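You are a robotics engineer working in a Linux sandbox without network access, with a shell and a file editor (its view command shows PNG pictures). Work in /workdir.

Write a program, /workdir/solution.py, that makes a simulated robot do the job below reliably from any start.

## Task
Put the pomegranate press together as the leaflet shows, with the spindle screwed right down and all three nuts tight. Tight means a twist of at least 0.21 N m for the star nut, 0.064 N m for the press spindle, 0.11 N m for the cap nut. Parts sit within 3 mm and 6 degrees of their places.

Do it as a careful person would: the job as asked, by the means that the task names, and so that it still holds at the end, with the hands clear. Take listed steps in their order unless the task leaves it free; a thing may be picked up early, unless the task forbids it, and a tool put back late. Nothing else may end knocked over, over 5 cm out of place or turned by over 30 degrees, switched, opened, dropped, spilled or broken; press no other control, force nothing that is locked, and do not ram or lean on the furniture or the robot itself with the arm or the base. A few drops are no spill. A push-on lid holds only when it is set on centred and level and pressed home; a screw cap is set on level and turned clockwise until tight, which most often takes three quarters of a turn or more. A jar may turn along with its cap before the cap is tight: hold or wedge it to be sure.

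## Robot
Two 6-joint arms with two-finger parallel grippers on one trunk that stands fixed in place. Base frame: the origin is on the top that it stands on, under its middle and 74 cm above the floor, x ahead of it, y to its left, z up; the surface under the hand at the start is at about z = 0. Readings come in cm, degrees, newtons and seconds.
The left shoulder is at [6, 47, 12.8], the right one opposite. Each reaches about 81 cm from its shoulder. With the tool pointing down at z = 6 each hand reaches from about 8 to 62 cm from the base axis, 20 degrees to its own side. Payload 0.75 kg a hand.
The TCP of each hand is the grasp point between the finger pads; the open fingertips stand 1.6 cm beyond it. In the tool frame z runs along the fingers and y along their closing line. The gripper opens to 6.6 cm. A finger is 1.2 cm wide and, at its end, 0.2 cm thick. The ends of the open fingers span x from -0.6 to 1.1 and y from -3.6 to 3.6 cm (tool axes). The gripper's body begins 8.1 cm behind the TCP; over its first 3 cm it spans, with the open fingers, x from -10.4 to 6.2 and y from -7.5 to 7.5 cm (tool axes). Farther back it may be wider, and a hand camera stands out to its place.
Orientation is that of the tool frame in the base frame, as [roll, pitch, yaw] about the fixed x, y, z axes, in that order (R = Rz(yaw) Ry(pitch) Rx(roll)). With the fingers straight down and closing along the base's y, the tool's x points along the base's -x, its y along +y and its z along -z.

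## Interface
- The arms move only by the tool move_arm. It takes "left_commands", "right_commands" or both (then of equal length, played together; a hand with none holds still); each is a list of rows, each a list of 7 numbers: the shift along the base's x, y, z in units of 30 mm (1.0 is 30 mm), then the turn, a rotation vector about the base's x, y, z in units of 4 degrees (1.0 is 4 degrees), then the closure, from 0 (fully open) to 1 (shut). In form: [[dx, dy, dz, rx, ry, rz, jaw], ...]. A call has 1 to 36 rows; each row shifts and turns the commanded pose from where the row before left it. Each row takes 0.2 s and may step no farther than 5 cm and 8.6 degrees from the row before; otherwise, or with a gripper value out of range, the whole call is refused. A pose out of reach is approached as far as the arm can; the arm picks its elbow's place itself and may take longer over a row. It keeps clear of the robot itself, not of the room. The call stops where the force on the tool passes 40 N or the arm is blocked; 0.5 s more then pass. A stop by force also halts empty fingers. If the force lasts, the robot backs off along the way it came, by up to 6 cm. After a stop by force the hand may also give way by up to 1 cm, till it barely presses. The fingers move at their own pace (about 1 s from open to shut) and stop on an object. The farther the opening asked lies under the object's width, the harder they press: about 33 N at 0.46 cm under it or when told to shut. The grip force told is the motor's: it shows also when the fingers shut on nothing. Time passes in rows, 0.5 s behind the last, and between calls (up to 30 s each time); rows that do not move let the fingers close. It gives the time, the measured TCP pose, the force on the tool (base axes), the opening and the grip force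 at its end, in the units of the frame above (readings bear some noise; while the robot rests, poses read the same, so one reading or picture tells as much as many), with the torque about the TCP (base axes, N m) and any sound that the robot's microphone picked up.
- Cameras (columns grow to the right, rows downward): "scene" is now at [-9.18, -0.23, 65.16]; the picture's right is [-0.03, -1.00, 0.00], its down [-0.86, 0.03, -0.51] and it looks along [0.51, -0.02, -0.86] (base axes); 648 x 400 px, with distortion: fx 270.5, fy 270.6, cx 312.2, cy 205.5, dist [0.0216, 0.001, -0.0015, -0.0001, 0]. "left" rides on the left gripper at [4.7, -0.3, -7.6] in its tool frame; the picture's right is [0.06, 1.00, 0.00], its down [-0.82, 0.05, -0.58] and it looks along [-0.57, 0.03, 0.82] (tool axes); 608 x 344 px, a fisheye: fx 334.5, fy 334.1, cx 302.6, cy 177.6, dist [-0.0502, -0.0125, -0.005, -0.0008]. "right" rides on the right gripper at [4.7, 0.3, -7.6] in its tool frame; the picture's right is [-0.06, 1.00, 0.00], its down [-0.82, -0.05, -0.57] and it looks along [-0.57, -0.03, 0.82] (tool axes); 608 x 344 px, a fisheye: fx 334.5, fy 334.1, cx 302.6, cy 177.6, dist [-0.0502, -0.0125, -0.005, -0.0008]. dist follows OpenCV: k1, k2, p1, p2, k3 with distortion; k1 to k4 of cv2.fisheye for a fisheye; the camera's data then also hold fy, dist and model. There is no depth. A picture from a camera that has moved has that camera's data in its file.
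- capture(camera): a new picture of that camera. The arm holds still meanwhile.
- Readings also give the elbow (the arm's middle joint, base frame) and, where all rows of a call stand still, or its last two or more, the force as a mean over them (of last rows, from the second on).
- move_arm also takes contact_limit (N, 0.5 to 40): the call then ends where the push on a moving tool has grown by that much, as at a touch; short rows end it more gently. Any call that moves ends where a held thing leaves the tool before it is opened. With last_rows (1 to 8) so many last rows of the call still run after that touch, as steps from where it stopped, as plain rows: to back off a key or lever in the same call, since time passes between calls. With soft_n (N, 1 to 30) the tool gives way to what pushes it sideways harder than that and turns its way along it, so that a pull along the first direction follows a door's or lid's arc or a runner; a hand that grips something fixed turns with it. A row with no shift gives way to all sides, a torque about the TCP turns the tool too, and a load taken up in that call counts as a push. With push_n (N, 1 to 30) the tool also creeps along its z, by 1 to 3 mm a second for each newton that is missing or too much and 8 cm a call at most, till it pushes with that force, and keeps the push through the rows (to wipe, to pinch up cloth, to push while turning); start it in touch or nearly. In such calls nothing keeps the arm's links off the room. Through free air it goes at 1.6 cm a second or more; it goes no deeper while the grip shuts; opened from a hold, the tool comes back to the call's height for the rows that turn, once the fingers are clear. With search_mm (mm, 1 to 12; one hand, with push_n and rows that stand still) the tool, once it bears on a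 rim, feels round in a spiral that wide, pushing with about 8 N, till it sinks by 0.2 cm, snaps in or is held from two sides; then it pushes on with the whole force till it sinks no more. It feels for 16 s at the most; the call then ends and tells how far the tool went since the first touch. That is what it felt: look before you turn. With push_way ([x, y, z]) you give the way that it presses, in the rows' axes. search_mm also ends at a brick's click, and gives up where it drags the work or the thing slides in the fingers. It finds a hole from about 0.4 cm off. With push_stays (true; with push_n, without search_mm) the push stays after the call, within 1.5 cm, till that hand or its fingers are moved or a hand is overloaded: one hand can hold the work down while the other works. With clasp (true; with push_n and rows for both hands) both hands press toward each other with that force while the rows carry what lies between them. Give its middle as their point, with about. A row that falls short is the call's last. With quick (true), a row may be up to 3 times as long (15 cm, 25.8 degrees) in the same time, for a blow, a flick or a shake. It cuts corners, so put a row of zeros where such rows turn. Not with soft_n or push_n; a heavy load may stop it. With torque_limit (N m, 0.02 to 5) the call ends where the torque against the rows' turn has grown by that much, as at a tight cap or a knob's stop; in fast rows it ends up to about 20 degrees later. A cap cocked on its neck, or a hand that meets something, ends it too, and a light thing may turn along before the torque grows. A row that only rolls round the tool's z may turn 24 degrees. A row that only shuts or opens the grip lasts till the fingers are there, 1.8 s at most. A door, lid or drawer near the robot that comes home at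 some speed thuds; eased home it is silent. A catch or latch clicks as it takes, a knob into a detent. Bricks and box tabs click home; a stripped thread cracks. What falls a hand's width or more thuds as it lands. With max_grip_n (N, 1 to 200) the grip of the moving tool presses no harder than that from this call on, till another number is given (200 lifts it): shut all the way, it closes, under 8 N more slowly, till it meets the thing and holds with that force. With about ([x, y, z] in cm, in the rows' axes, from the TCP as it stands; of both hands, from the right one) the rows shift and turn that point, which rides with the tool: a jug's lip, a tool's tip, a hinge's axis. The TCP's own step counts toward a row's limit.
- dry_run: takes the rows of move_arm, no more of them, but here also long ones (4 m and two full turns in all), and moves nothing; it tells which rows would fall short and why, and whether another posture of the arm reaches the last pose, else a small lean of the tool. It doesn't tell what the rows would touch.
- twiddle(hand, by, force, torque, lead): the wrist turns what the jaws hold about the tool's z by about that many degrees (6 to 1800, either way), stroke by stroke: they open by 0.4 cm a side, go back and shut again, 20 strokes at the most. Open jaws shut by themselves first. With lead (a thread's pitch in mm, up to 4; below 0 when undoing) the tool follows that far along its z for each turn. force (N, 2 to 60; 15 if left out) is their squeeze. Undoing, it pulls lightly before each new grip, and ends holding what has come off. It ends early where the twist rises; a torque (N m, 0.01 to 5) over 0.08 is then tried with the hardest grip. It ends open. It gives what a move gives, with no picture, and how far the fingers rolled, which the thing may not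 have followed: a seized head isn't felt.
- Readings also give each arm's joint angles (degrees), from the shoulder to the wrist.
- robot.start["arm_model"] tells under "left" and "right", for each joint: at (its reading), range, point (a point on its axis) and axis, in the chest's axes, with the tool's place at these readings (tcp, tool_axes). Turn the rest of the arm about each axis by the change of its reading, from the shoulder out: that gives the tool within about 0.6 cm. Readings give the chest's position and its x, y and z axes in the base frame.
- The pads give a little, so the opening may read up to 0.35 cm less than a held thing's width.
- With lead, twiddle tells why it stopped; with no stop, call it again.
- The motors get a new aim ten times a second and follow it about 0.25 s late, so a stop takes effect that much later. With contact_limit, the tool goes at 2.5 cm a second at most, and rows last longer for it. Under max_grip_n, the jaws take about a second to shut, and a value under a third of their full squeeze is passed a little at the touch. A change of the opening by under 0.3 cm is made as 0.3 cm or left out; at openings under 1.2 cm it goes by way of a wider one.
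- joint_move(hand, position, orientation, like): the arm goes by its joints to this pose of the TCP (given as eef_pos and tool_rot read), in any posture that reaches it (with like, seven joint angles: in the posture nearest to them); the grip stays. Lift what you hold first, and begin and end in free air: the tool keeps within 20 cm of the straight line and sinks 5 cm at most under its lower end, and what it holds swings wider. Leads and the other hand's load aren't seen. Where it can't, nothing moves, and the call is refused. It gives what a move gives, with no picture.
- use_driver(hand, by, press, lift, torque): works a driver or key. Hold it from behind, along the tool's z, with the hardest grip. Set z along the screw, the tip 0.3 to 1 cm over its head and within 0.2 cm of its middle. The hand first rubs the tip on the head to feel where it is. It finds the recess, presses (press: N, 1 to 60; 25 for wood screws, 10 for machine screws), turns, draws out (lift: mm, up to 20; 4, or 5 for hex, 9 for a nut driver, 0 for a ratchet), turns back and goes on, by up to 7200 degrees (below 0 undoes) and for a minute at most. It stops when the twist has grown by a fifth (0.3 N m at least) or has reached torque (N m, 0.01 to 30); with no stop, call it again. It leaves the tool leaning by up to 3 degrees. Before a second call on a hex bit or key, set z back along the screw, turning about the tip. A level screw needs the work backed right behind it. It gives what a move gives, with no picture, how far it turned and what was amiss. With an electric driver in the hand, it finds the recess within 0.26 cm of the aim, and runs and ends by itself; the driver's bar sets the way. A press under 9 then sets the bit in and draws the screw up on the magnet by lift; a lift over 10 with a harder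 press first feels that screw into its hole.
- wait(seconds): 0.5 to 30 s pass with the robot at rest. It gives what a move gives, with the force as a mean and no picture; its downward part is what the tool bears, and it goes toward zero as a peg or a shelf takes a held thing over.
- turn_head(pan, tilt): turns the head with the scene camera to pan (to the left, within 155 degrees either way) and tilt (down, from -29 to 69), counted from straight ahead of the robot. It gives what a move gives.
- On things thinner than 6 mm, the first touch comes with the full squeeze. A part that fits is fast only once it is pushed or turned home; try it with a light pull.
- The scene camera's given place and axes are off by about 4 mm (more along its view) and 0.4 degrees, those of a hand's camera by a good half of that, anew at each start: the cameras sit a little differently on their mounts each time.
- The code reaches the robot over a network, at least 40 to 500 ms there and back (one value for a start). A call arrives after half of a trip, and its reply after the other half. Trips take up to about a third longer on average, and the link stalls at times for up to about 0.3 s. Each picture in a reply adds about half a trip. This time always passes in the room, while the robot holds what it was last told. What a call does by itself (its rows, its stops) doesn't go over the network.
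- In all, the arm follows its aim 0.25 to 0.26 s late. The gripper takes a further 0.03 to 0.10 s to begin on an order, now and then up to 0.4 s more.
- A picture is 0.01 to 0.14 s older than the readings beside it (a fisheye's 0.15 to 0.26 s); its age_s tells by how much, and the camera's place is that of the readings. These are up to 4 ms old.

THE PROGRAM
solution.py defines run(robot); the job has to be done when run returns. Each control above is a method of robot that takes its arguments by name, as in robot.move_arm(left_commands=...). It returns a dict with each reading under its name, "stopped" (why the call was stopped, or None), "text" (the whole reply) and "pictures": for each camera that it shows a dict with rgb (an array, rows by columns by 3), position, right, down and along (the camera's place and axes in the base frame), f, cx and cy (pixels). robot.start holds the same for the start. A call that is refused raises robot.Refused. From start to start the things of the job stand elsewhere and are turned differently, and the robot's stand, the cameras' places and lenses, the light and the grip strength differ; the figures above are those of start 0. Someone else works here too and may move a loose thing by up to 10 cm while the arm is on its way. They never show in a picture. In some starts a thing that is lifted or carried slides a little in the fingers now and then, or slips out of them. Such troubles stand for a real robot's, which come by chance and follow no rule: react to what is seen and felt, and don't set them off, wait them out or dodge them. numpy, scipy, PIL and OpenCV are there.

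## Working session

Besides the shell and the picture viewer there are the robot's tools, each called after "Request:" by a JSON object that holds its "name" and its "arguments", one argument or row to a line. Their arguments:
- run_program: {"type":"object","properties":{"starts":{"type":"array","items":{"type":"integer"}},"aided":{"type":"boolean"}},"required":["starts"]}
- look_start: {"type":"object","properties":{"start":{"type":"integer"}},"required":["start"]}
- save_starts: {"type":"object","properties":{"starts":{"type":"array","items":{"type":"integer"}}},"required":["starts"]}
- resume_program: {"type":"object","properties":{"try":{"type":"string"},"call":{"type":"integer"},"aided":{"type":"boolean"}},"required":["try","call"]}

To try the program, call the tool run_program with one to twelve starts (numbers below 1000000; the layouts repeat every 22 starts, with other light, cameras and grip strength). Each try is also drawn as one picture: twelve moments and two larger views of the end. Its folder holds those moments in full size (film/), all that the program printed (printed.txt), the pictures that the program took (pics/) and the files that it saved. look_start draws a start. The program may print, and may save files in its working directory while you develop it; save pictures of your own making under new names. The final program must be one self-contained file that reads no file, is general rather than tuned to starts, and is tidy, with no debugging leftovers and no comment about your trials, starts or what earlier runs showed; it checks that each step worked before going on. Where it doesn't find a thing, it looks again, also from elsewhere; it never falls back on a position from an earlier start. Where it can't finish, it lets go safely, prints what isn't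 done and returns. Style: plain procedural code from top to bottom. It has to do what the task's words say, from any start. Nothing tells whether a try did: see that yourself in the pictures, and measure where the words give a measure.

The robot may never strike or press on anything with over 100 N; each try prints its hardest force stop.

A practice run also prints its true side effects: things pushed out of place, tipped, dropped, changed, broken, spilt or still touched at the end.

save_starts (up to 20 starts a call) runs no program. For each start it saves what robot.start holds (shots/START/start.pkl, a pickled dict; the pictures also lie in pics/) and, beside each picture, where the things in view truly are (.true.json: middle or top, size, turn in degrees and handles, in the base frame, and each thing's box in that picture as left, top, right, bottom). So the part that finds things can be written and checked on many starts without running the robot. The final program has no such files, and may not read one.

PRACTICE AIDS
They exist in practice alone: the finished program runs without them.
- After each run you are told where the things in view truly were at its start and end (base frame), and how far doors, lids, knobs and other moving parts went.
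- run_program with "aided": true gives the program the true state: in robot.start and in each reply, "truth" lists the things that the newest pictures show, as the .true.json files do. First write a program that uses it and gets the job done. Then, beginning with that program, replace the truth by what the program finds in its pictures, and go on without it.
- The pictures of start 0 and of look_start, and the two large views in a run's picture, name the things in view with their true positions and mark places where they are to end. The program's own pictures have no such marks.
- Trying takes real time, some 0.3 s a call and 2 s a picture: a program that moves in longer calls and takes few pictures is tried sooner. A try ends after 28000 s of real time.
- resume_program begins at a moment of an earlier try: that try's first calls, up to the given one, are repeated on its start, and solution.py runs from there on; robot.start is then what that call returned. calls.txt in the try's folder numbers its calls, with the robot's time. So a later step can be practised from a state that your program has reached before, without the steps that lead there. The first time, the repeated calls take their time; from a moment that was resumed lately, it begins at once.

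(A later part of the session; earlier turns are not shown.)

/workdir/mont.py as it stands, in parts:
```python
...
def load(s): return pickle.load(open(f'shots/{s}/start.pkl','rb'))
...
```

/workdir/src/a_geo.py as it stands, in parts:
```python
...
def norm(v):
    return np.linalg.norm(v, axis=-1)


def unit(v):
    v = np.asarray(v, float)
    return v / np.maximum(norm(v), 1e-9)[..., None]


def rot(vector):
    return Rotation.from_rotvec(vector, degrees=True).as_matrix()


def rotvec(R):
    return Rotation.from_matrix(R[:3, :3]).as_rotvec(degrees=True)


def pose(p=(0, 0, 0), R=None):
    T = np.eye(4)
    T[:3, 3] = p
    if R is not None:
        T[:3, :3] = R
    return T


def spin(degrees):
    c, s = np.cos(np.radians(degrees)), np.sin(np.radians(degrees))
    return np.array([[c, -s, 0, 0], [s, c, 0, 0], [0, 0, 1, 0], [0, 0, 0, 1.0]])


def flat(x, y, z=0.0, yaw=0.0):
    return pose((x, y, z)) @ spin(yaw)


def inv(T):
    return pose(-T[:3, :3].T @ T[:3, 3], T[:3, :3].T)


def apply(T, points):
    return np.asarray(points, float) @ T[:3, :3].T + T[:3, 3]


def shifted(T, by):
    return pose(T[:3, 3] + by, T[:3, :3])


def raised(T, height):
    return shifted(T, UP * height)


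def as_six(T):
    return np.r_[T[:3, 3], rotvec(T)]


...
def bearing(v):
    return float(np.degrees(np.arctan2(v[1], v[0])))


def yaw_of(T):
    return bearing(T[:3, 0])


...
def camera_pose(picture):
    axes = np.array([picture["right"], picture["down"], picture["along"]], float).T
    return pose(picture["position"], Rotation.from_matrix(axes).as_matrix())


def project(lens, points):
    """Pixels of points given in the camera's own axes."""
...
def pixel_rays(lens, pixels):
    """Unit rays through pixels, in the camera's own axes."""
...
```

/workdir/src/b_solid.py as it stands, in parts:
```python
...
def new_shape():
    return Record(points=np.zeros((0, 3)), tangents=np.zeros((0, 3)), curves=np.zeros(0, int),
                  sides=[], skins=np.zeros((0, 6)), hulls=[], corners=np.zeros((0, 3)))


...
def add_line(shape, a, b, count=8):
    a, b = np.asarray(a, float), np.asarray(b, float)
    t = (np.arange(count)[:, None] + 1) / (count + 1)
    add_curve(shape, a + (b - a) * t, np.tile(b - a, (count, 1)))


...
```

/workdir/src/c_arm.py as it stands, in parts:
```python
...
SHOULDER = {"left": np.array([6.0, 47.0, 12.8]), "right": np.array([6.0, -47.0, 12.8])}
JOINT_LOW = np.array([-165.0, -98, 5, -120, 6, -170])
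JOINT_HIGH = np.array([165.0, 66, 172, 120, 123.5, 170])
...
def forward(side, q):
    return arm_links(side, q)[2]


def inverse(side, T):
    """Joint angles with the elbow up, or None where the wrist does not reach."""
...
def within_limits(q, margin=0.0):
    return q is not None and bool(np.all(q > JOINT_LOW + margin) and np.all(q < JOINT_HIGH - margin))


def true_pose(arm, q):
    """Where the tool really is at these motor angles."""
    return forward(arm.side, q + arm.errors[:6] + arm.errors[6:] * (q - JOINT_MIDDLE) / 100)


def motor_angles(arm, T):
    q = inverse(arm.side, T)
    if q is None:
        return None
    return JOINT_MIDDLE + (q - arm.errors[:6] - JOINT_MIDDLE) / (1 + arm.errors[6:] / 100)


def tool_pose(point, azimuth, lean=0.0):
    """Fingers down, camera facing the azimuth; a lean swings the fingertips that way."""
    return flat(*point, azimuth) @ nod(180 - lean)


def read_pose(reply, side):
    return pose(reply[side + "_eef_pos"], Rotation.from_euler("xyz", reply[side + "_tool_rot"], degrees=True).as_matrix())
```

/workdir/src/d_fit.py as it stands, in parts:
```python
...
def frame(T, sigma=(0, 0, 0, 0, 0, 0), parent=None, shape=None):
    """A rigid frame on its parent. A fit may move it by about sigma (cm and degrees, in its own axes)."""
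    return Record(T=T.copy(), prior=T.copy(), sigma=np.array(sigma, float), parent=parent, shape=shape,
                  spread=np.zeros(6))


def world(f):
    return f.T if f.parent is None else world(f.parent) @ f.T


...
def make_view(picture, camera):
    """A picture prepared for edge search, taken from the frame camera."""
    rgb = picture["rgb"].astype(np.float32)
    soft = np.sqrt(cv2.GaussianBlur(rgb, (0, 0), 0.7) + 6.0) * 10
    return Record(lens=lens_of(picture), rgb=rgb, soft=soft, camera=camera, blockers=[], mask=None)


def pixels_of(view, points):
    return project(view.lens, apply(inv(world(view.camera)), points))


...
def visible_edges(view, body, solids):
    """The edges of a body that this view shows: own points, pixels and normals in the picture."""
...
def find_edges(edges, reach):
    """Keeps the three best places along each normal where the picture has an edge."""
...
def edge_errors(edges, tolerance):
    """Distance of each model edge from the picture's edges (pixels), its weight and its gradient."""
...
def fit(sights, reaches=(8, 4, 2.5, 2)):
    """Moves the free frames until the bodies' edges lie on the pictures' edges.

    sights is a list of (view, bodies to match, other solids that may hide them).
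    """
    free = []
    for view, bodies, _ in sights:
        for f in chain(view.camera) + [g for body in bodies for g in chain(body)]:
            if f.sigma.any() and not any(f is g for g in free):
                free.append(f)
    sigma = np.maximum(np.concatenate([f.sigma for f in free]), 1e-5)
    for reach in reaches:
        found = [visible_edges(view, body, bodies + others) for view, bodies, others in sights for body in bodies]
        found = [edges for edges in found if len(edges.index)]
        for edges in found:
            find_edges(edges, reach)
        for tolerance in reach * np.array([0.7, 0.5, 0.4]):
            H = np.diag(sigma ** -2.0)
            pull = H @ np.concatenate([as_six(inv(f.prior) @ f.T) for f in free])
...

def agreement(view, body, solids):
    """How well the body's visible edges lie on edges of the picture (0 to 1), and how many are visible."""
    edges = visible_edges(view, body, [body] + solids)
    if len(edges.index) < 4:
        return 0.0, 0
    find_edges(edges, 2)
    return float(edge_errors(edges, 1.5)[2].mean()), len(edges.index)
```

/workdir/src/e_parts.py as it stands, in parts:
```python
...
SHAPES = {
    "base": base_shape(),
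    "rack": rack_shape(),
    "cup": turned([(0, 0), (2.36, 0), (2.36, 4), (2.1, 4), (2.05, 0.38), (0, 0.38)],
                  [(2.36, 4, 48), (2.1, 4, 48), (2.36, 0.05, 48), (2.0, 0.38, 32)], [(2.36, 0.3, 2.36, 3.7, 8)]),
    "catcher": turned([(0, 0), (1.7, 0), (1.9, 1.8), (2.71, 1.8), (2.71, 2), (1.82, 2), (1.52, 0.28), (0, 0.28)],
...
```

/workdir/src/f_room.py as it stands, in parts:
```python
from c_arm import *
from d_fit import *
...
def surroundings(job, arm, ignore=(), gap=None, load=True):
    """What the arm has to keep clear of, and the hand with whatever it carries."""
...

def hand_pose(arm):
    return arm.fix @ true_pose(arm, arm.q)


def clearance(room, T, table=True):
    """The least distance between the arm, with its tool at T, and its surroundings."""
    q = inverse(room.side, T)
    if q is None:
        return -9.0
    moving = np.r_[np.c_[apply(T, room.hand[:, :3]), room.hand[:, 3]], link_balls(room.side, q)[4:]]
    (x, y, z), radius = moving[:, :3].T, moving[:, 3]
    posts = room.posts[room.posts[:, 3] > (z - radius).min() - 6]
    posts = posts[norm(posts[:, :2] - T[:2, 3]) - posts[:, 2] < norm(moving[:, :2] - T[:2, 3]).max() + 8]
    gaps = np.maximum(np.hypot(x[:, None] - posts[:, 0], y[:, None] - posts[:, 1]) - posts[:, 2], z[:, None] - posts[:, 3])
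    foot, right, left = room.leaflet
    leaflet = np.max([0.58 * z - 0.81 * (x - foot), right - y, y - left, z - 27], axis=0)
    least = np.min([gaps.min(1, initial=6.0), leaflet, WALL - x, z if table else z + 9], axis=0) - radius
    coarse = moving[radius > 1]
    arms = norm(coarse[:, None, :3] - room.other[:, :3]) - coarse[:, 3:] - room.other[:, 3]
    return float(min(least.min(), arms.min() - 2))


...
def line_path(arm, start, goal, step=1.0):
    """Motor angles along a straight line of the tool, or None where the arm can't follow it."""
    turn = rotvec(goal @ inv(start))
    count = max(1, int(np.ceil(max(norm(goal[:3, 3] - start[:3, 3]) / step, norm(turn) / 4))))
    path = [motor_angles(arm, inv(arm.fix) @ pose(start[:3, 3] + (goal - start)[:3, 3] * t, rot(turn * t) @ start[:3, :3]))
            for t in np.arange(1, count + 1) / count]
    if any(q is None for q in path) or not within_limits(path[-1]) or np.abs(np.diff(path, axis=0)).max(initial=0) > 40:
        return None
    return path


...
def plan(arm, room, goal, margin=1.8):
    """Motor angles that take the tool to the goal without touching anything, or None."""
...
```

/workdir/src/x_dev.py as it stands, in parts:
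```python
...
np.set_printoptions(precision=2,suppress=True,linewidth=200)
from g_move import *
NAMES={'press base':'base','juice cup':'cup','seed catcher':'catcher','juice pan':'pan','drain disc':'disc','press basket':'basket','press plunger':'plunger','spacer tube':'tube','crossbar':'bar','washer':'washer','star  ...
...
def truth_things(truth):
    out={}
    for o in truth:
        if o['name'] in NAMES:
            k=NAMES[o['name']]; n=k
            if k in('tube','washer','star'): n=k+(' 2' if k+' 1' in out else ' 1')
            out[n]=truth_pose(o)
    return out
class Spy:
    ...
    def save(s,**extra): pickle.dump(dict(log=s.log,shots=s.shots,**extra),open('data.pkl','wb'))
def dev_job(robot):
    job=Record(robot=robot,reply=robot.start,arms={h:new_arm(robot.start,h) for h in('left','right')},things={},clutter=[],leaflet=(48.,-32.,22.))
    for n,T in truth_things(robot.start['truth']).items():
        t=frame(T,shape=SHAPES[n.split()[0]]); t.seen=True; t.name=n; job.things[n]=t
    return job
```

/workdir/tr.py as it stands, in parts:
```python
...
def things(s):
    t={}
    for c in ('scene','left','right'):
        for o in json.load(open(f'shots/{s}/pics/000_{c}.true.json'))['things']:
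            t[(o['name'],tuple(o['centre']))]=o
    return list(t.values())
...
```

View /workdir/v/o.png

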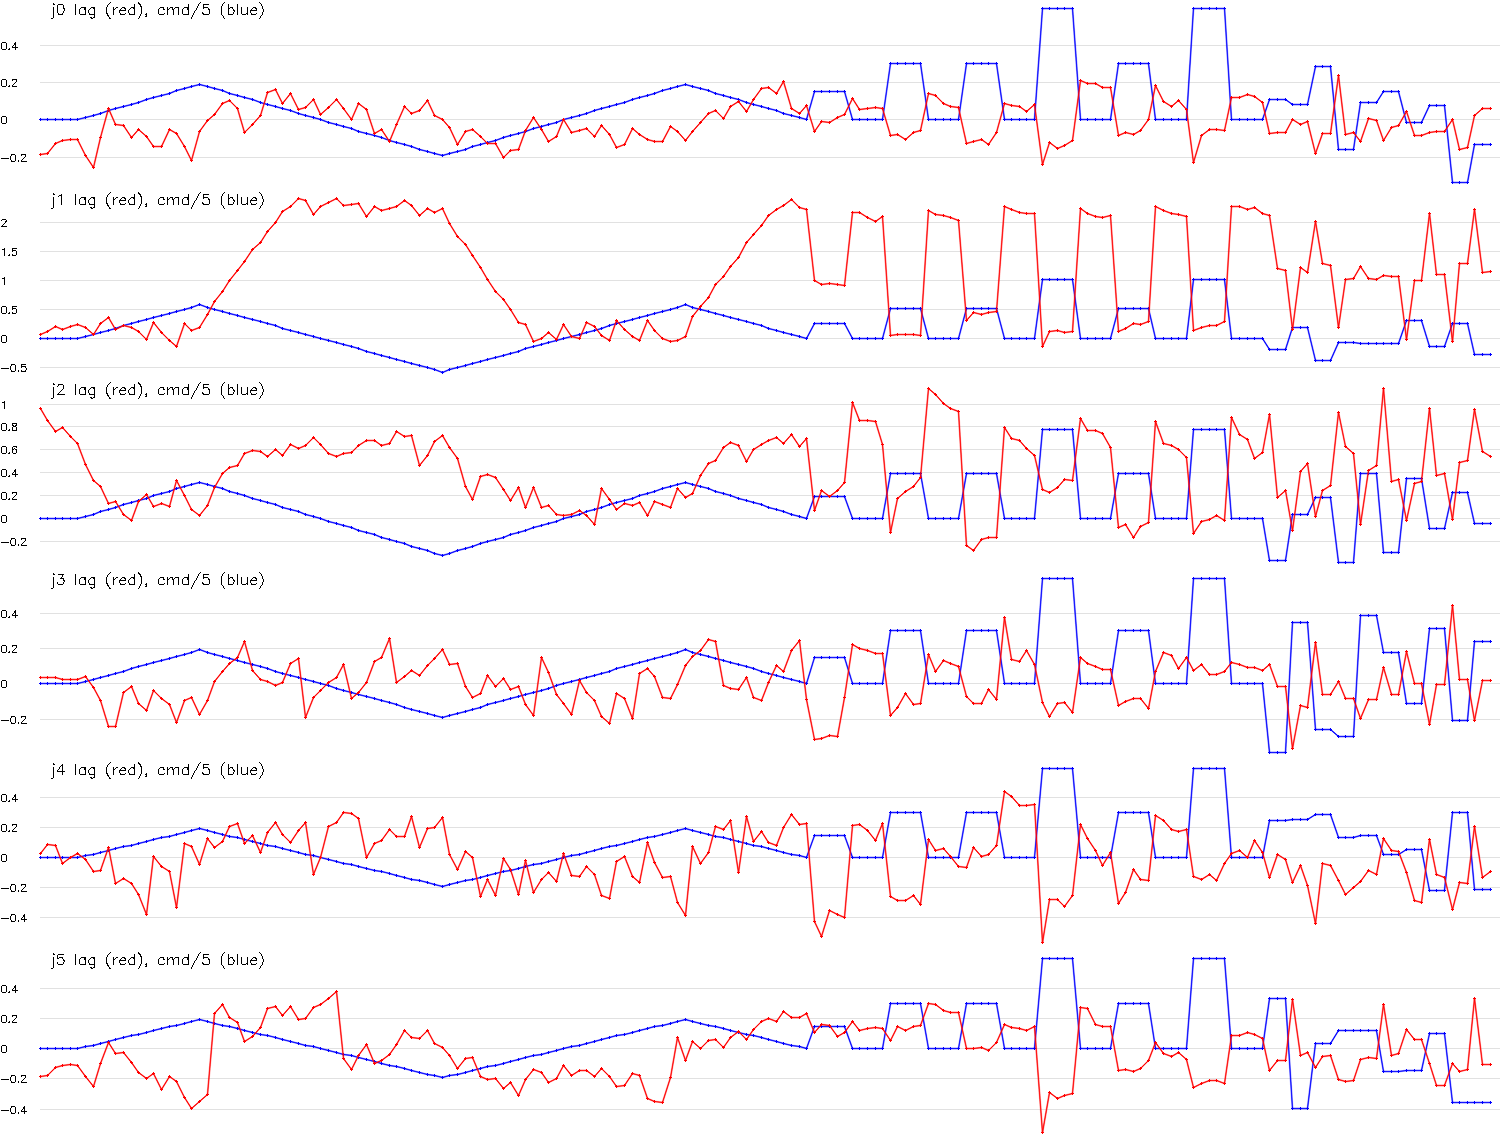

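```bash
cd /workdir
python - <<'EOF'
import re
p='/workdir/src/f_room.py'; s=open(p).read()
s=s.replace("inv(arm.fix) @ pose(start[:3, 3] + (goal - start)[:3, 3] * t, rot(turn * t) @ start[:3, :3])","pose(start[:3, 3] + (goal - start)[:3, 3] * t, rot(turn * t) @ start[:3, :3])")
s=s.replace("inv(arm.fix) @ ","").replace("arm.fix @ ","")
s=s.replace('''def hand_pose(arm):
    return true_pose(arm, arm.q)


''','')
s=s.replace("from c_arm import *","from c_arm import *")
open(p,'w').write(s)
p='/workdir/src/c_arm.py'; s=open(p).read()
s=s.replace('''def motor_angles(''','''def hand_pose(arm):
    return true_pose(arm, arm.q)


def motor_angles(''')
open(p,'w').write(s)
EOF
cat > src/g_move.py <<'EOF'
from f_room import *
# ---------------------------------------------------------------- moving the arms

FULL_GAP = 6.6
JOINT_PLAY = np.array([0.1, 1.0, 0.4, 0.13, 0.18, 0.16])
BEARS_WEIGHT = np.array([0, 1, 1, 0, 0, 0])


class Trouble(Exception):
    """A step did not work; the job goes on by trying it afresh."""


def new_arm(start, side):
    T = read_pose(start, side)
    told = inv(T) @ camera_pose(start["pictures"][side])
    return Record(side=side, q=inverse(side, T), aim=T, aim_known=False, jaw=0.0, gap=start[side + "_finger_gap"],
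                  errors=np.zeros(12), told_mount=told, mount=told, calibrated=False, sag=np.array([0, 0.8, 0.3, 0, 0, 0]),
                  play=JOINT_PLAY.copy(), load=None, hand=frame(T))


def command(job, name, **arguments):
    """Calls the robot and takes over its readings."""
    try:
        job.reply = getattr(job.robot, name)(**arguments)
    except job.robot.Refused as refusal:
        raise Trouble(f"{name} was refused: {refusal}")
    for side, arm in job.arms.items():
        q = inverse(side, read_pose(job.reply, side))
        arm.q = arm.q if q is None else q
        arm.gap = job.reply[side + "_finger_gap"]
        arm.hand.T = hand_pose(arm)
    return job.reply


def lose_aim(arm):
    """The robot has chosen its commanded pose itself; it lies near the pose that was reached."""
    arm.aim, arm.aim_known = forward(arm.side, arm.q - arm.sag), False


def regain_aim(job, arm):
    """Gives the arm a known commanded pose again. Only in free air."""
    aim = forward(arm.side, np.clip(arm.q - arm.sag * BEARS_WEIGHT, JOINT_LOW, JOINT_HIGH))
    angles = Rotation.from_matrix(aim[:3, :3]).as_euler("xyz", degrees=True)
    try:
        command(job, "joint_move", hand=arm.side, position=aim[:3, 3].tolist(), orientation=angles.tolist(),
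                like=job.reply[arm.side + "_joint angles"])
    except Trouble:
        return
    arm.aim, arm.aim_known, arm.sag = aim, True, arm.sag * BEARS_WEIGHT


def send(job, arm, poses, **options):
    """Plays these commanded poses. False if the robot stopped or fell short."""
    rows = []
    for T in poses:
        shift, turn = (T - arm.aim)[:3, 3], rotvec(T @ inv(arm.aim))
        parts = int(max(norm(shift) / 4.8, norm(turn) / 8.3)) + 1
        rows += [[*map(float, np.r_[shift / 3, turn / 4] / parts), float(arm.jaw)]] * parts
        arm.aim = T
    for k in range(0, len(rows), 36):
        reply = command(job, "move_arm", **{arm.side + "_commands": rows[k:k + 36]}, **options)
        if reply["stopped"] or "short" in reply["text"]:
            lose_aim(arm)
            return False
    return True


def follow(job, arm, path, free=True, **options):
    """Drives through the motor angles, aiming beyond them by what each joint's friction holds back."""
    ways = np.clip(np.diff([arm.q] + path, axis=0) / 0.04, -1, 1)
    aims = [q - arm.sag + way * arm.play for q, way in zip([arm.q] + path, [ways[0], *ways])]
    aims += [aims[-1]] * 2 + [path[-1] - arm.sag] * free
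    done = send(job, arm, [forward(arm.side, q) for q in aims], **options)
    if done and free:
        surprise = (arm.q - path[-1]) * (np.abs(ways[-1]) == 1)
        arm.sag += surprise * np.maximum(0.6 * BEARS_WEIGHT, 0.1 if arm.aim_known else 0.5)
        arm.play = np.clip(arm.play - surprise * ways[-1] * (0.05 + 0.15 * BEARS_WEIGHT), 0.4 * JOINT_PLAY, 2.5 * JOINT_PLAY)
    return done


def relax(job, arm):
    """Aims at the middle of the joints' play, so that the arm neither presses nor creeps."""
    send(job, arm, [forward(arm.side, arm.q - arm.sag)])


def miss(arm, goal, point=(0, 0, 0), q=None):
    now = true_pose(arm, arm.q if q is None else q)
    return np.r_[apply(goal, point) - apply(now, point), rotvec(goal @ inv(now))]


def settle(job, arm, goal, point=(0, 0, 0), tolerance=0.05):
    """Brings a point of the tool to its place; the last small corrections are left to the wrist and shoulder."""
    fine, weights = [1, 3, 4, 5], np.array([1, 1, 0.3, 0.02, 0.02, 0.1])
    for _ in range(8):
        error = miss(arm, goal, point)
        if norm(error * weights) < tolerance:
            return True
        if norm(error[:2]) > 0.3 or abs(error[2]) > 0.6 or norm(error[3:5]) > 0.8:
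            q = motor_angles(arm, goal)
        else:
            J = np.array([error - miss(arm, goal, point, arm.q + np.eye(6)[j] * 0.1) for j in fine]) / 0.1
            step = np.linalg.lstsq(J.T * weights[:, None], error * weights, rcond=0.02)[0]
            q = arm.q.copy()
            q[fine] += np.clip(step, -1, 1) * (np.abs(step) > (0.1, 0.05, 0.05, 0.15))
        if q is None or not follow(job, arm, [q]):
            break
    return False


def slide(job, arm, goal, step=1.0, **options):
    """A straight move of the tool."""
    path = line_path(arm, hand_pose(arm), goal, step)
    if path is None:
        raise Trouble("a straight move is out of reach")
    return follow(job, arm, path, **options)


def travel(job, arm, goal, ignore=()):
    """A move through free air, round whatever is in the way."""
    for _ in range(3):
        room = surroundings(job, arm, ignore)
        if not arm.aim_known and clearance(room, hand_pose(arm)) > 2.0:
            regain_aim(job, arm)
        margins = (1.8, 0.9) if arm.calibrated else (3.5, 2.5)
        path = plan(arm, room, goal, margins[0]) or plan(arm, room, goal, margins[1])
        if path is None:
            break
        if follow(job, arm, path):
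            return
    raise Trouble("no free way to a pose")


def set_gap(job, arm, gap, force=200):
    arm.jaw = float(np.clip(1 - gap / FULL_GAP, 0, 1))
    for _ in range(4):
        before = arm.gap
        send(job, arm, [arm.aim] * 2, max_grip_n=force)
        if abs(arm.gap - gap) < 0.12 or abs(arm.gap - before) < 0.03:
            break
EOF
cat > src/h_look.py <<'EOF'
from g_move import *
from scipy.optimize import least_squares
# ---------------------------------------------------------------- measuring with the hand cameras

FINGER_OUTLINE = np.array([(-3.3, 0.88, -7.2), (-0.1, 0, 1.66), (0.9, 0, 1.7), (0.85, 0.25, 1.62), (1.76, 2.15, -2.85),
                           (2.54, 2.0, -4.29), (2.54, 2.6, -4.29), (3.2, 3.0, -5.6), (2.0, 5.0, -8.1), (0, 3, -9.5)])


def finger_shape(sign):
    shape = new_shape()
    for a, b, count in (((1.0, 0, 1.62), (-0.103, -0.005, 1.663), 6), ((-0.103, -0.005, 1.663), (-2.523, 0.664, -5), 24),
                        ((0.883, 0.3, 1.5), (1.689, 2.011, -2.5), 20), ((2.539, 1.6, -4.294), (2.539, 2.2, -4.294), 4)):
        add_line(shape, np.multiply(a, (1, sign, 1)), np.multiply(b, (1, sign, 1)), count)
    return shape


def finger_mask(lens, mount, gap):
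    mask = np.zeros(lens.size[::-1], np.uint8)
    outline = np.linspace(FINGER_OUTLINE, np.roll(FINGER_OUTLINE, -1, 0), 8, endpoint=False, axis=1).reshape(-1, 3)
    for sign in (-1, 1):
        pixels = project(lens, apply(inv(mount), (outline + (0, gap / 2, 0)) * (1, sign, 1)))
        cv2.fillPoly(mask, [np.round(pixels * 8).astype(np.int32)], 1, shift=3)
    return cv2.dilate(mask, np.ones((5, 5), np.uint8)).astype(np.float32)


def hand_view(job, arm):
    picture = job.robot.capture(camera=arm.side)["pictures"][arm.side]
    q = inverse(arm.side, camera_pose(picture) @ inv(arm.told_mount))
    arm.q = arm.q if q is None else q
    arm.hand.T = hand_pose(arm)
    view = make_view(picture, frame(arm.hand.T @ arm.mount))
    view.mask = finger_mask(view.lens, arm.mount, arm.gap)
    return view


def looking_at(arm, point, distance, azimuth, lean=0.0, bank=0.0):
    """The tool pose that shows the point between the fingers."""
    T = tool_pose((0, 0, 0), azimuth, lean) @ pose(R=rot((bank, 0, 0)))
    return shifted(T, point - apply(T @ arm.mount, (0, 0, distance)))


def calibrate_mount(job, arm):
    """Finds where the camera really sits from the edges of the fingers at several openings."""
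    camera = frame(arm.told_mount, (0.2, 0.2, 0.3, 0.2, 0.2, 0.2))
    sights = []
    for gap in (3.0, 4.8, FULL_GAP):
        set_gap(job, arm, gap)
        relax(job, arm)
        view = make_view(job.robot.capture(camera=arm.side)["pictures"][arm.side], camera)
        sights.append((view, [frame(pose((0, sign * arm.gap / 2, 0)), shape=finger_shape(sign)) for sign in (-1, 1)], []))
    fit(sights, (25, 14, 8, 4, 2))
    arm.mount = camera.T


def shift_scores(view, edges, reach):
    """For each shift of the edges in the picture, how well they then lie on edges that run the same way."""
    if not hasattr(view, "slopes"):
        clear = 1 if view.mask is None else 1 - view.mask[..., None]
        view.slopes = [cv2.Sobel(view.soft, -1, dx, 1 - dx) / 8 * clear for dx in (1, 0)]
    gx, gy = (cv2.copyMakeBorder(g, *[reach] * 4, cv2.BORDER_CONSTANT) for g in view.slopes)
    some = slice(None, None, len(edges.index) // 130 + 1)
    scores = []
    for (x, y), (a, b) in zip(np.round(edges.pixels[some]).astype(int), edges.normals[some]):
        X, Y = (g[y:y + 2 * reach + 1, x:x + 2 * reach + 1] for g in (gx, gy))
        strength = np.maximum(norm(X * a + Y * b) - norm(X * b - Y * a), 0)
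        scores.append(strength / (strength + 6))
    return cv2.GaussianBlur(np.mean(scores, 0), (0, 0), 1.2)


def search(view, bodies, solids, radius, turns=(0,)):
    """Moves the first body, which carries the others, to where its edges match best, and refines it. Gives the match."""
    body = bodies[0]
    start, camera = body.T, world(view.camera)
    guesses = []
    for turn in turns:
        body.T = start @ spin(turn)
        found = [visible_edges(view, other, bodies + solids) for other in bodies]
        edges = Record(**{key: np.concatenate([getattr(e, key) for e in found]) for key in ("index", "pixels", "normals")})
        if len(edges.index) < 10:
            continue
        middle = np.vstack([apply(world(e.body), e.points) for e in found]).mean(0)
        reach = int(min(radius * view.lens.f[0] / norm(middle - camera[:3, 3]), 60)) + 2
        scores = shift_scores(view, edges, reach)
        rows, columns = np.nonzero(scores == cv2.dilate(scores, np.ones((5, 5))))
        for k in np.argsort(-scores[rows, columns])[:3]:
            ray = camera[:3, :3] @ pixel_rays(view.lens, pixels_of(view, middle) + (columns[k] - reach, rows[k] - reach))[0]
            sight = middle - camera[:3, 3]
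            shift = ray * (sight[2] / ray[2] if unit(sight)[2] < -0.5 else norm(sight)) - sight
            above = np.eye(4) if body.parent is None else world(body.parent)
            guesses.append((scores[rows[k], columns[k]], inv(above) @ shifted(world(body), shift)))
    guesses.sort(key=lambda guess: -guess[0])
    best = 0.0, start
    for score, T in guesses[:4]:
        if score > 0.7 * guesses[0][0]:
            body.T = T
            fit([(view, bodies, solids)], (6, 3, 2))
            best = max(best, (agreement(view, bodies, solids), body.T), key=lambda pair: pair[0])
    body.T = best[1]
    return best[0]


def solve_errors(arm, base, sightings):
    """Joint offsets and gains, and the base's place, that explain all sightings of the base. Gives each one's misfit."""
    first = base.T

    def misfits(x):
        arm.errors, base.T = x[:12], first @ flat(x[12], x[13], 0, x[14])
        return np.array([as_six(inv(base.T) @ true_pose(arm, q) @ seen) / (0.12, 0.12, 0.12, 0.3, 0.3, 0.4)
                         for q, seen in sightings])

    spread = np.r_[0.7, 0.7, 0.7, 2, 2.5, 4, np.full(6, 0.8), 1, 1, 3]
    x = least_squares(lambda x: np.r_[misfits(x).ravel(), x / spread], np.zeros(15), loss="soft_l1", f_scale=1.5).x
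    return norm(misfits(x))


def calibrate_arm(job, arm, count):
    """Looks at the base from well spread postures to learn how the tool's true pose differs from the read one."""
    base = job.things["base"]
    room = surroundings(job, arm, gap=FULL_GAP)
    centre = apply(base.T, (0, -2, 4))
    toward = bearing(centre - SHOULDER[arm.side])
    poses = [looking_at(arm, centre, distance, toward + azimuth, lean, bank) for distance in (26, 32)
             for azimuth in range(-120, 121, 30) for lean in (-10, 10, 30, 45) for bank in (-12, 12)]
    poses = [(motor_angles(arm, T), T) for T in poses]
    poses = [(q, T) for q, T in poses if within_limits(q, 4) and abs(q[3]) < 50 and clearance(room, T) > 4]
    sightings, visited = [], [arm.q]
    for _ in range(2 * count):
        if not poses or len(sightings) >= count:
            break
        spread = [min(norm((q - v) * (2, 2, 1, 2, 1, 0.5)) for v in visited) for q, _ in poses]
        q, T = poses.pop(int(np.argmax(spread)))
        try:
            travel(job, arm, T)
        except Trouble:
            continue
        visited.append(q)
        view = hand_view(job, arm)
        seen = frame(flat(*base.T[:2, 3], 0, yaw_of(base.T)), (2, 2, 1, 3, 3, 6), shape=base.shape)
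        carried = [frame(thing.T, parent=seen, shape=thing.shape) for thing in job.things.values() if thing.parent is base]
        first = len(sightings) < 2
        if search(view, [seen] + carried, [], 4.5 if first else 2, range(-12, 13, 4) if first else (-2, 2)) > 0.3:
            sightings.append((arm.q, inv(arm.hand.T) @ seen.T))
            base.T = flat(*base.T[:2, 3], 0, yaw_of(base.T))
            misfits = solve_errors(arm, base, sightings)
    if len(sightings) < 3 or np.median(misfits) > 5:
        raise Trouble("the base was not seen well enough to calibrate the arm")
    arm.calibrated = True
    return misfits
EOF
python - <<'EOF'
p='/workdir/src/d_fit.py'; s=open(p).read()
i=s.index('def agreement')
s=s[:i]+'''def agreement(view, bodies, solids):
    """How well the bodies' visible edges lie on edges of the picture, from 0 to 1."""
    weights = [np.zeros(3)]
    for body in bodies:
        edges = visible_edges(view, body, bodies + solids)
        if len(edges.index):
            find_edges(edges, 2)
            weights.append(edge_errors(edges, 1.5)[2])
    return float(np.concatenate(weights).mean())
'''
s=s.replace('''    sigma = np.maximum(np.concatenate([f.sigma for f in free]), 1e-5)''','''    sigma = np.maximum(np.concatenate([f.sigma for f in free]), 1e-5)''')
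open(p,'w').write(s)
p='/workdir/src/x_dev.py'; s=open(p).read()
s=s.replace('from g_move import *','from h_look import *')
s+='''
def cloud(job,h):
    "true minus believed for things in the last picture"
    return truth_things(job.robot.truth)
def dump(job,name):
    r=job.robot; job.robot=None; rep=job.reply; job.reply={k:v for k,v in rep.items() if k!='pictures'}
    pickle.dump(job,open(f'state_{name}.pkl','wb')); job.robot=r; job.reply=rep; print(f'== {name} call {len(r.log)} t={rep.get("time")}')
def restore(robot,run,name):
    job=pickle.load(open(f'/workdir/runs/{run}/state_{name}.pkl','rb')); job.robot=robot
    for t in job.things.values(): t.shape=SHAPES[t.name.split()[0]]
    return job
'''
open(p,'w').write(s)
EOF
cat > solution.py <<'EOF'
import sys; sys.path.insert(0,'/workdir/src')
from x_dev import *
import time
def run(robot):
    robot=Spy(robot); job=dev_job(robot); R=job.arms['right']; L=job.arms['left']
    base=job.things['base']; T0=base.T.copy(); base.T=base.T@flat(.7,-.7,0,3)
    try:
        travel(job,L,tool_pose((26,30,25),-30))
        for arm,n in ((R,7),(L,5)):
            t=time.process_time()
            calibrate_mount(job,arm); print(as_six(inv(arm.told_mount)@arm.mount))
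            print(calibrate_arm(job,arm,n),arm.errors,as_six(inv(T0)@base.T),time.process_time()-t)
            if arm is R: travel(job,R,tool_pose((26,-45,25),0))
        travel(job,L,tool_pose((26,30,25),-30))
        dump(job,'cal')
        rng=np.random.default_rng(0)
        for k in range(12):
            G=tool_pose((rng.uniform(20,36),rng.uniform(-30,-10),23),rng.uniform(-30,120))
            travel(job,R,G); print('travel',miss(R,G),R.sag,R.play); n=len(robot.log)
            print('  settle',settle(job,R,G),len(robot.log)-n,miss(R,G))
            G=raised(G,-.6); slide(job,R,raised(hand_pose(R),-.6),.2); print('  slide',miss(R,G))
    finally: robot.save()
EOF
```

```text
(no output)
```

Request:
{"name": "run_program", "arguments": {
  "starts": [3],
  "aided": true
}}

```text
start 3: the program crashed; ended at 0 s after 0 calls; force stops 0; side effects: none; picture: runs/010_start3/film.png
truly, at the start (base frame, cm): press base middle [32.1, -15.0, 9.5], turned -90.0 degrees; juice cup middle [47.1, -20.8, 2.0], turned -147.0 degrees; seed catcher middle [24.6, -37.8, 1.0], turned -90.0 degrees; juice pan middle [33.6, 6.2, 0.8], turned 86.0 degrees; drain disc middle [17.7, 4.6, 0.6], turned -17.0 degrees; press basket middle [16.6, -13.3, 2.8], turned -27.0 degrees; press plunger middle [40.4, 25.7, 2.9], turned 99.0 degrees; spacer tube middle [46.5, -29.5, 5.3], turned -90.0 degrees; spacer tube middle [46.5, -34.5, 5.3], turned -90.0 degrees; crossbar middle [18.2, -29.8, 0.9], turned -91.0 degrees; hand grip middle [23.2, -48.6, 0.6], turned -63.0 degrees; star nut middle [33.3, -31.9, 0.9], turned 43.0 degrees; star nut middle [32.7, -39.3, 0.9], turned 1.0 degrees; press spindle middle [63.5, -28.9, 1.3], turned 54.0 degrees; cap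 nut middle [40.2, -45.7, 0.9], turned -130.0 degrees; tasting pick middle [45.3, 48.4, 4.3], turned -90.0 degrees
truly, at the end (base frame, cm): press base middle [32.1, -15.0, 9.5], turned -90.0 degrees; juice cup middle [47.1, -20.8, 2.0], turned -147.0 degrees; seed catcher middle [24.6, -37.8, 1.0], turned -90.0 degrees; juice pan middle [33.6, 6.2, 0.8], turned 86.0 degrees; drain disc middle [17.7, 4.6, 0.6], turned -17.0 degrees; press basket middle [16.6, -13.3, 2.8], turned -27.0 degrees; press plunger middle [40.4, 25.7, 2.9], turned 99.0 degrees; spacer tube middle [46.5, -29.5, 5.3], turned -90.0 degrees; spacer tube middle [46.5, -34.5, 5.3], turned -90.0 degrees; crossbar middle [18.2, -29.8, 0.9], turned -91.0 degrees; hand grip middle [23.2, -48.6, 0.6], turned -63.0 degrees; star nut middle [33.3, -31.9, 0.9], turned 43.0 degrees; star nut middle [32.7, -39.3, 0.9], turned 1.0 degrees; press spindle middle [63.5, -28.9, 1.3], turned 54.0 degrees; cap nut middle [40.2, -45.7, 0.9], turned -130.0 degrees; tasting pick middle [45.3, 48.4, 4.3], turned -90.0 degrees
Traceback (most recent call last):
  File "solution.py", line 8, in run
    travel(job,L,tool_pose((26,30,25),-30))
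    ~~~~~~^^^^^^^^^^^^^^^^^^^^^^^^^^^^^^^^^
  File "/workdir/src/g_move.py", line 130, in travel
    raise Trouble("no free way to a pose")
g_move.Trouble: no free way to a pose
```

```bash
cd /workdir; cat $(ls -d runs/*/ | tail -1)printed.txt | cut -c1-220
```

```text
Traceback (most recent call last):
  File "solution.py", line 8, in run
    travel(job,L,tool_pose((26,30,25),-30))
    ~~~~~~^^^^^^^^^^^^^^^^^^^^^^^^^^^^^^^^^
  File "/workdir/src/g_move.py", line 130, in travel
    raise Trouble("no free way to a pose")
g_move.Trouble: no free way to a pose
```

```bash
cd /workdir; sed -i 's/gaps.min(1, initial=6.0)/gaps.min(1, initial=10.0)/' src/f_room.py; python -c "
import sys; sys.path.insert(0,'src')
from x_dev import *
import time,tr
st=pickle.load(open('shots/3/start.pkl','rb')); st['truth']=tr.things(3)
job=dev_job(Record(start=st)); L=job.arms['left']; room=surroundings(job,L); G=tool_pose((26,30,25),-30)
print(clearance(room,hand_pose(L)),clearance(room,G),len(plan(L,room,G,3.5)))"
```

```text
6.0 6.0 14
```

Request:
{"name": "run_program", "arguments": {
  "starts": [3],
  "aided": true
}}

```text
start 3: the program ran to its end; ended at 283 s after 107 calls; force stops 0; side effects: none; picture: runs/011_start3/film.png
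truly, at the start (base frame, cm): press base middle [32.1, -15.0, 9.5], turned -90.0 degrees; juice cup middle [47.1, -20.8, 2.0], turned -147.0 degrees; seed catcher middle [24.6, -37.8, 1.0], turned -90.0 degrees; juice pan middle [33.6, 6.2, 0.8], turned 86.0 degrees; drain disc middle [17.7, 4.6, 0.6], turned -17.0 degrees; press basket middle [16.6, -13.3, 2.8], turned -27.0 degrees; press plunger middle [40.4, 25.7, 2.9], turned 99.0 degrees; spacer tube middle [46.5, -29.5, 5.3], turned -90.0 degrees; spacer tube middle [46.5, -34.5, 5.3], turned -90.0 degrees; crossbar middle [18.2, -29.8, 0.9], turned -91.0 degrees; hand grip middle [23.2, -48.6, 0.6], turned -63.0 degrees; star nut middle [33.3, -31.9, 0.9], turned 43.0 degrees; star nut middle [32.7, -39.3, 0.9], turned 1.0 degrees; press spindle middle [63.5, -28.9, 1.3], turned 54.0 degrees; cap nut middle [40.2, -45.7, 0.9], turned -130.0 degrees; tasting pick middle [45.3, 48.4, 4.3], turned -90.0 degrees
truly, at the end (base frame, cm): press base middle [32.1, -15.0, 9.5], turned -90.0 degrees; juice cup middle [47.1, -20.8, 2.0], turned -147.0 degrees; seed catcher middle [24.6, -37.8, 1.0], turned -90.0 degrees; juice pan middle [33.6, 6.2, 0.8], turned 86.0 degrees; drain disc middle [17.7, 4.6, 0.6], turned -17.0 degrees; press basket middle [16.6, -13.3, 2.8], turned -27.0 degrees; press plunger middle [40.4, 25.7, 2.9], turned 99.0 degrees; spacer tube middle [46.5, -29.5, 5.3], turned -90.0 degrees; spacer tube middle [46.5, -34.5, 5.3], turned -90.0 degrees; crossbar middle [18.2, -29.8, 0.9], turned -91.0 degrees; washer middle [46.4, -45.3, 1.7], turned -90.0 degrees; washer middle [46.4, -49.9, 1.7], turned -90.0 degrees; hand grip middle [23.2, -48.6, 0.6], turned -63.0 degrees; star nut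 middle [33.3, -31.9, 0.9], turned 43.0 degrees; star nut middle [32.7, -39.3, 0.9], turned 1.0 degrees; press spindle middle [63.5, -28.9, 1.3], turned 54.0 degrees
2  0.09] [0.11 0.52 0.37 0.16 0.15 0.21]
  settle True 3 [ 0.01 -0.02  0.1  -0.05 -0.16 -0.05]
  slide [ 0.05 -0.    0.18  0.02 -0.29 -0.06]
travel [ 0.02  0.13 -0.02  0.23  0.02  0.07] [ 0.01  0.91  0.39 -0.    0.04  0.1 ] [0.11 0.66 0.36 0.17 0.14 0.22]
  settle True 3 [-0.01 -0.01 -0.1  -0.16  0.19 -0.04]
  slide [-0.02 -0.05 -0.24 -0.28  0.24 -0.05]
travel [ 0.05  0.08  0.16  0.29 -0.16  0.29] [ 0.01  0.85  0.4  -0.03  0.09  0.12] [0.11 0.68 0.46 0.18 0.16 0.2 ]
  settle True 2 [-0.03 -0.03  0.09 -0.03  0.07 -0.11]
  slide [-0.08 -0.09 -0.06 -0.28  0.24 -0.12]
travel [-0.06 -0.08 -0.   -0.13  0.02  0.24] [ 0.01  1.15  0.14 -0.03  0.09  0.13] [0.11 0.73 0.47 0.18 0.17 0.18]
  settle True 3 [-0.04  0.   -0.02  0.09  0.03  0.13]
  slide [-0.04  0.    0.1   0.28 -0.05  0.13]
travel [ 0.06 -0.02 -0.04  0.04  0.16  0.06] [ 0.02  1.06  0.22 -0.02  0.07  0.16] [0.12 0.7  0.44 0.18 0.16 0.18]
  settle True 1 [ 0.03  0.02 -0.06  0.15  0.25  0.05]
  slide [0.08 0.06 0.05 0.24 0.13 0.05]
travel [-0.02  0.12 -0.17 -0.09 -0.11  0.12] [ 0.01  0.94  0.33 -0.02  0.1   0.16] [0.13 0.75 0.38 0.18 0.15 0.18]
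  settle True 7 [-0.04 -0.   -0.09  0.05 -0.08 -0.08]
  slide [-0.02 -0.07 -0.25 -0.03 -0.03 -0.09]
travel [ 0.02 -0.13  0.07 -0.05 -0.05  0.21] [ 0.02  1.08  0.09 -0.09  0.14  0.21] [0.13 0.77 0.46 0.21 0.14 0.18]
  settle True 2 [ 0.01  0.02  0.    0.16  0.2  -0.09]
  slide [ 0.09  0.02 -0.    0.18 -0.02 -0.1 ]
travel [ 0.03 -0.03  0.08  0.2  -0.01 -0.03] [ 0.03  0.96  0.07 -0.08  0.17  0.21] [0.13 0.7  0.47 0.21 0.15 0.18]
  settle True 1 [ 0.    0.01  0.07  0.27  0.18 -0.14]
  slide [ 0.06  0.1   0.17  0.52 -0.01 -0.14]
travel [-0.04 -0.01  0.34  0.26 -0.18  0.19] [ 0.03  1.    0.38 -0.09  0.15  0.23] [0.13 0.72 0.5  0.21 0.17 0.19]
  settle True 2 [-0.04 -0.01 -0.03 -0.09  0.68  0.09]
  slide [-0.03 -0.11 -0.21 -0.2   0.84 -0.02]
travel [ 0.06 -0.08 -0.09 -0.21 -0.17  0.17] [ 0.03  1.03  0.05 -0.09  0.17  0.27] [0.13 0.72 0.53 0.18 0.17 0.19]
  settle True 2 [-0.02 -0.04  0.01  0.3   0.09 -0.04]
  slide [ 0.05 -0.03  0.02  0.46 -0.07 -0.05]
travel [ 0.07 -0.04  0.18 -0.04 -0.46 -0.04] [ 0.02  1.08  0.12 -0.1   0.2   0.28] [0.12 0.76 0.5  0.18 0.17 0.21]
  settle True 1 [ 0.01 -0.01 -0.04 -0.28  0.16 -0.04]
  slide [ 0.09 -0.07 -0.05 -0.5  -0.02 -0.04]
travel [ 0.12 -0.   -0.15  0.15 -0.01 -0.19] [ 0.04  0.99  0.02 -0.11  0.23  0.28] [0.11 0.76 0.46 0.17 0.15 0.21]
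  settle True 1 [ 0.01 -0.   -0.03  0.38  0.18  0.2 ]
  slide [ 0.04 -0.02  0.14  0.38  0.17  0.19]
```

```bash
cd /workdir; cat $(ls -d runs/*/ | tail -1)printed.txt | cut -c1-220 | head -24
```

```text
[ 0.29 -0.    0.08  0.   -0.02 -0.05]
[2.03 1.01 1.75 1.49 1.11 0.98 0.9 ] [-0.   -0.3   0.31 -0.33 -1.97  4.79  0.5   0.15  0.09 -0.   -0.31  0.07] [-0.06  0.34  0.    0.    0.    0.11] 2.767829256
[-0.05 -0.03 -0.09  0.04  0.12  0.22]
[1.11 1.02 0.78 0.85 0.46] [ 0.01 -0.03  0.01  0.84  0.01 -0.12  0.19  0.23  0.03 -0.09  0.01  0.1 ] [-0.13  0.16  0.    0.    0.    0.03] 1.5426942320000006
== cal call 55 t=153.2
travel [ 0.01  0.03  0.17  0.2  -0.35 -0.05] [ 0.01  0.61  0.27 -0.    0.02  0.09] [0.11 0.52 0.37 0.16 0.15 0.21]
  settle True 3 [ 0.01 -0.02  0.1  -0.05 -0.16 -0.05]
  slide [ 0.05 -0.    0.18  0.02 -0.29 -0.06]
travel [ 0.02  0.13 -0.02  0.23  0.02  0.07] [ 0.01  0.91  0.39 -0.    0.04  0.1 ] [0.11 0.66 0.36 0.17 0.14 0.22]
  settle True 3 [-0.01 -0.01 -0.1  -0.16  0.19 -0.04]
  slide [-0.02 -0.05 -0.24 -0.28  0.24 -0.05]
travel [ 0.05  0.08  0.16  0.29 -0.16  0.29] [ 0.01  0.85  0.4  -0.03  0.09  0.12] [0.11 0.68 0.46 0.18 0.16 0.2 ]
  settle True 2 [-0.03 -0.03  0.09 -0.03  0.07 -0.11]
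  slide [-0.08 -0.09 -0.06 -0.28  0.24 -0.12]
travel [-0.06 -0.08 -0.   -0.13  0.02  0.24] [ 0.01  1.15  0.14 -0.03  0.09  0.13] [0.11 0.73 0.47 0.18 0.17 0.18]
  settle True 3 [-0.04  0.   -0.02  0.09  0.03  0.13]
  slide [-0.04  0.    0.1   0.28 -0.05  0.13]
travel [ 0.06 -0.02 -0.04  0.04  0.16  0.06] [ 0.02  1.06  0.22 -0.02  0.07  0.16] [0.12 0.7  0.44 0.18 0.16 0.18]
  settle True 1 [ 0.03  0.02 -0.06  0.15  0.25  0.05]
  slide [0.08 0.06 0.05 0.24 0.13 0.05]
travel [-0.02  0.12 -0.17 -0.09 -0.11  0.12] [ 0.01  0.94  0.33 -0.02  0.1   0.16] [0.13 0.75 0.38 0.18 0.15 0.18]
  settle True 7 [-0.04 -0.   -0.09  0.05 -0.08 -0.08]
  slide [-0.02 -0.07 -0.25 -0.03 -0.03 -0.09]
travel [ 0.02 -0.13  0.07 -0.05 -0.05  0.21] [ 0.02  1.08  0.09 -0.09  0.14  0.21] [0.13 0.77 0.46 0.21 0.14 0.18]
```

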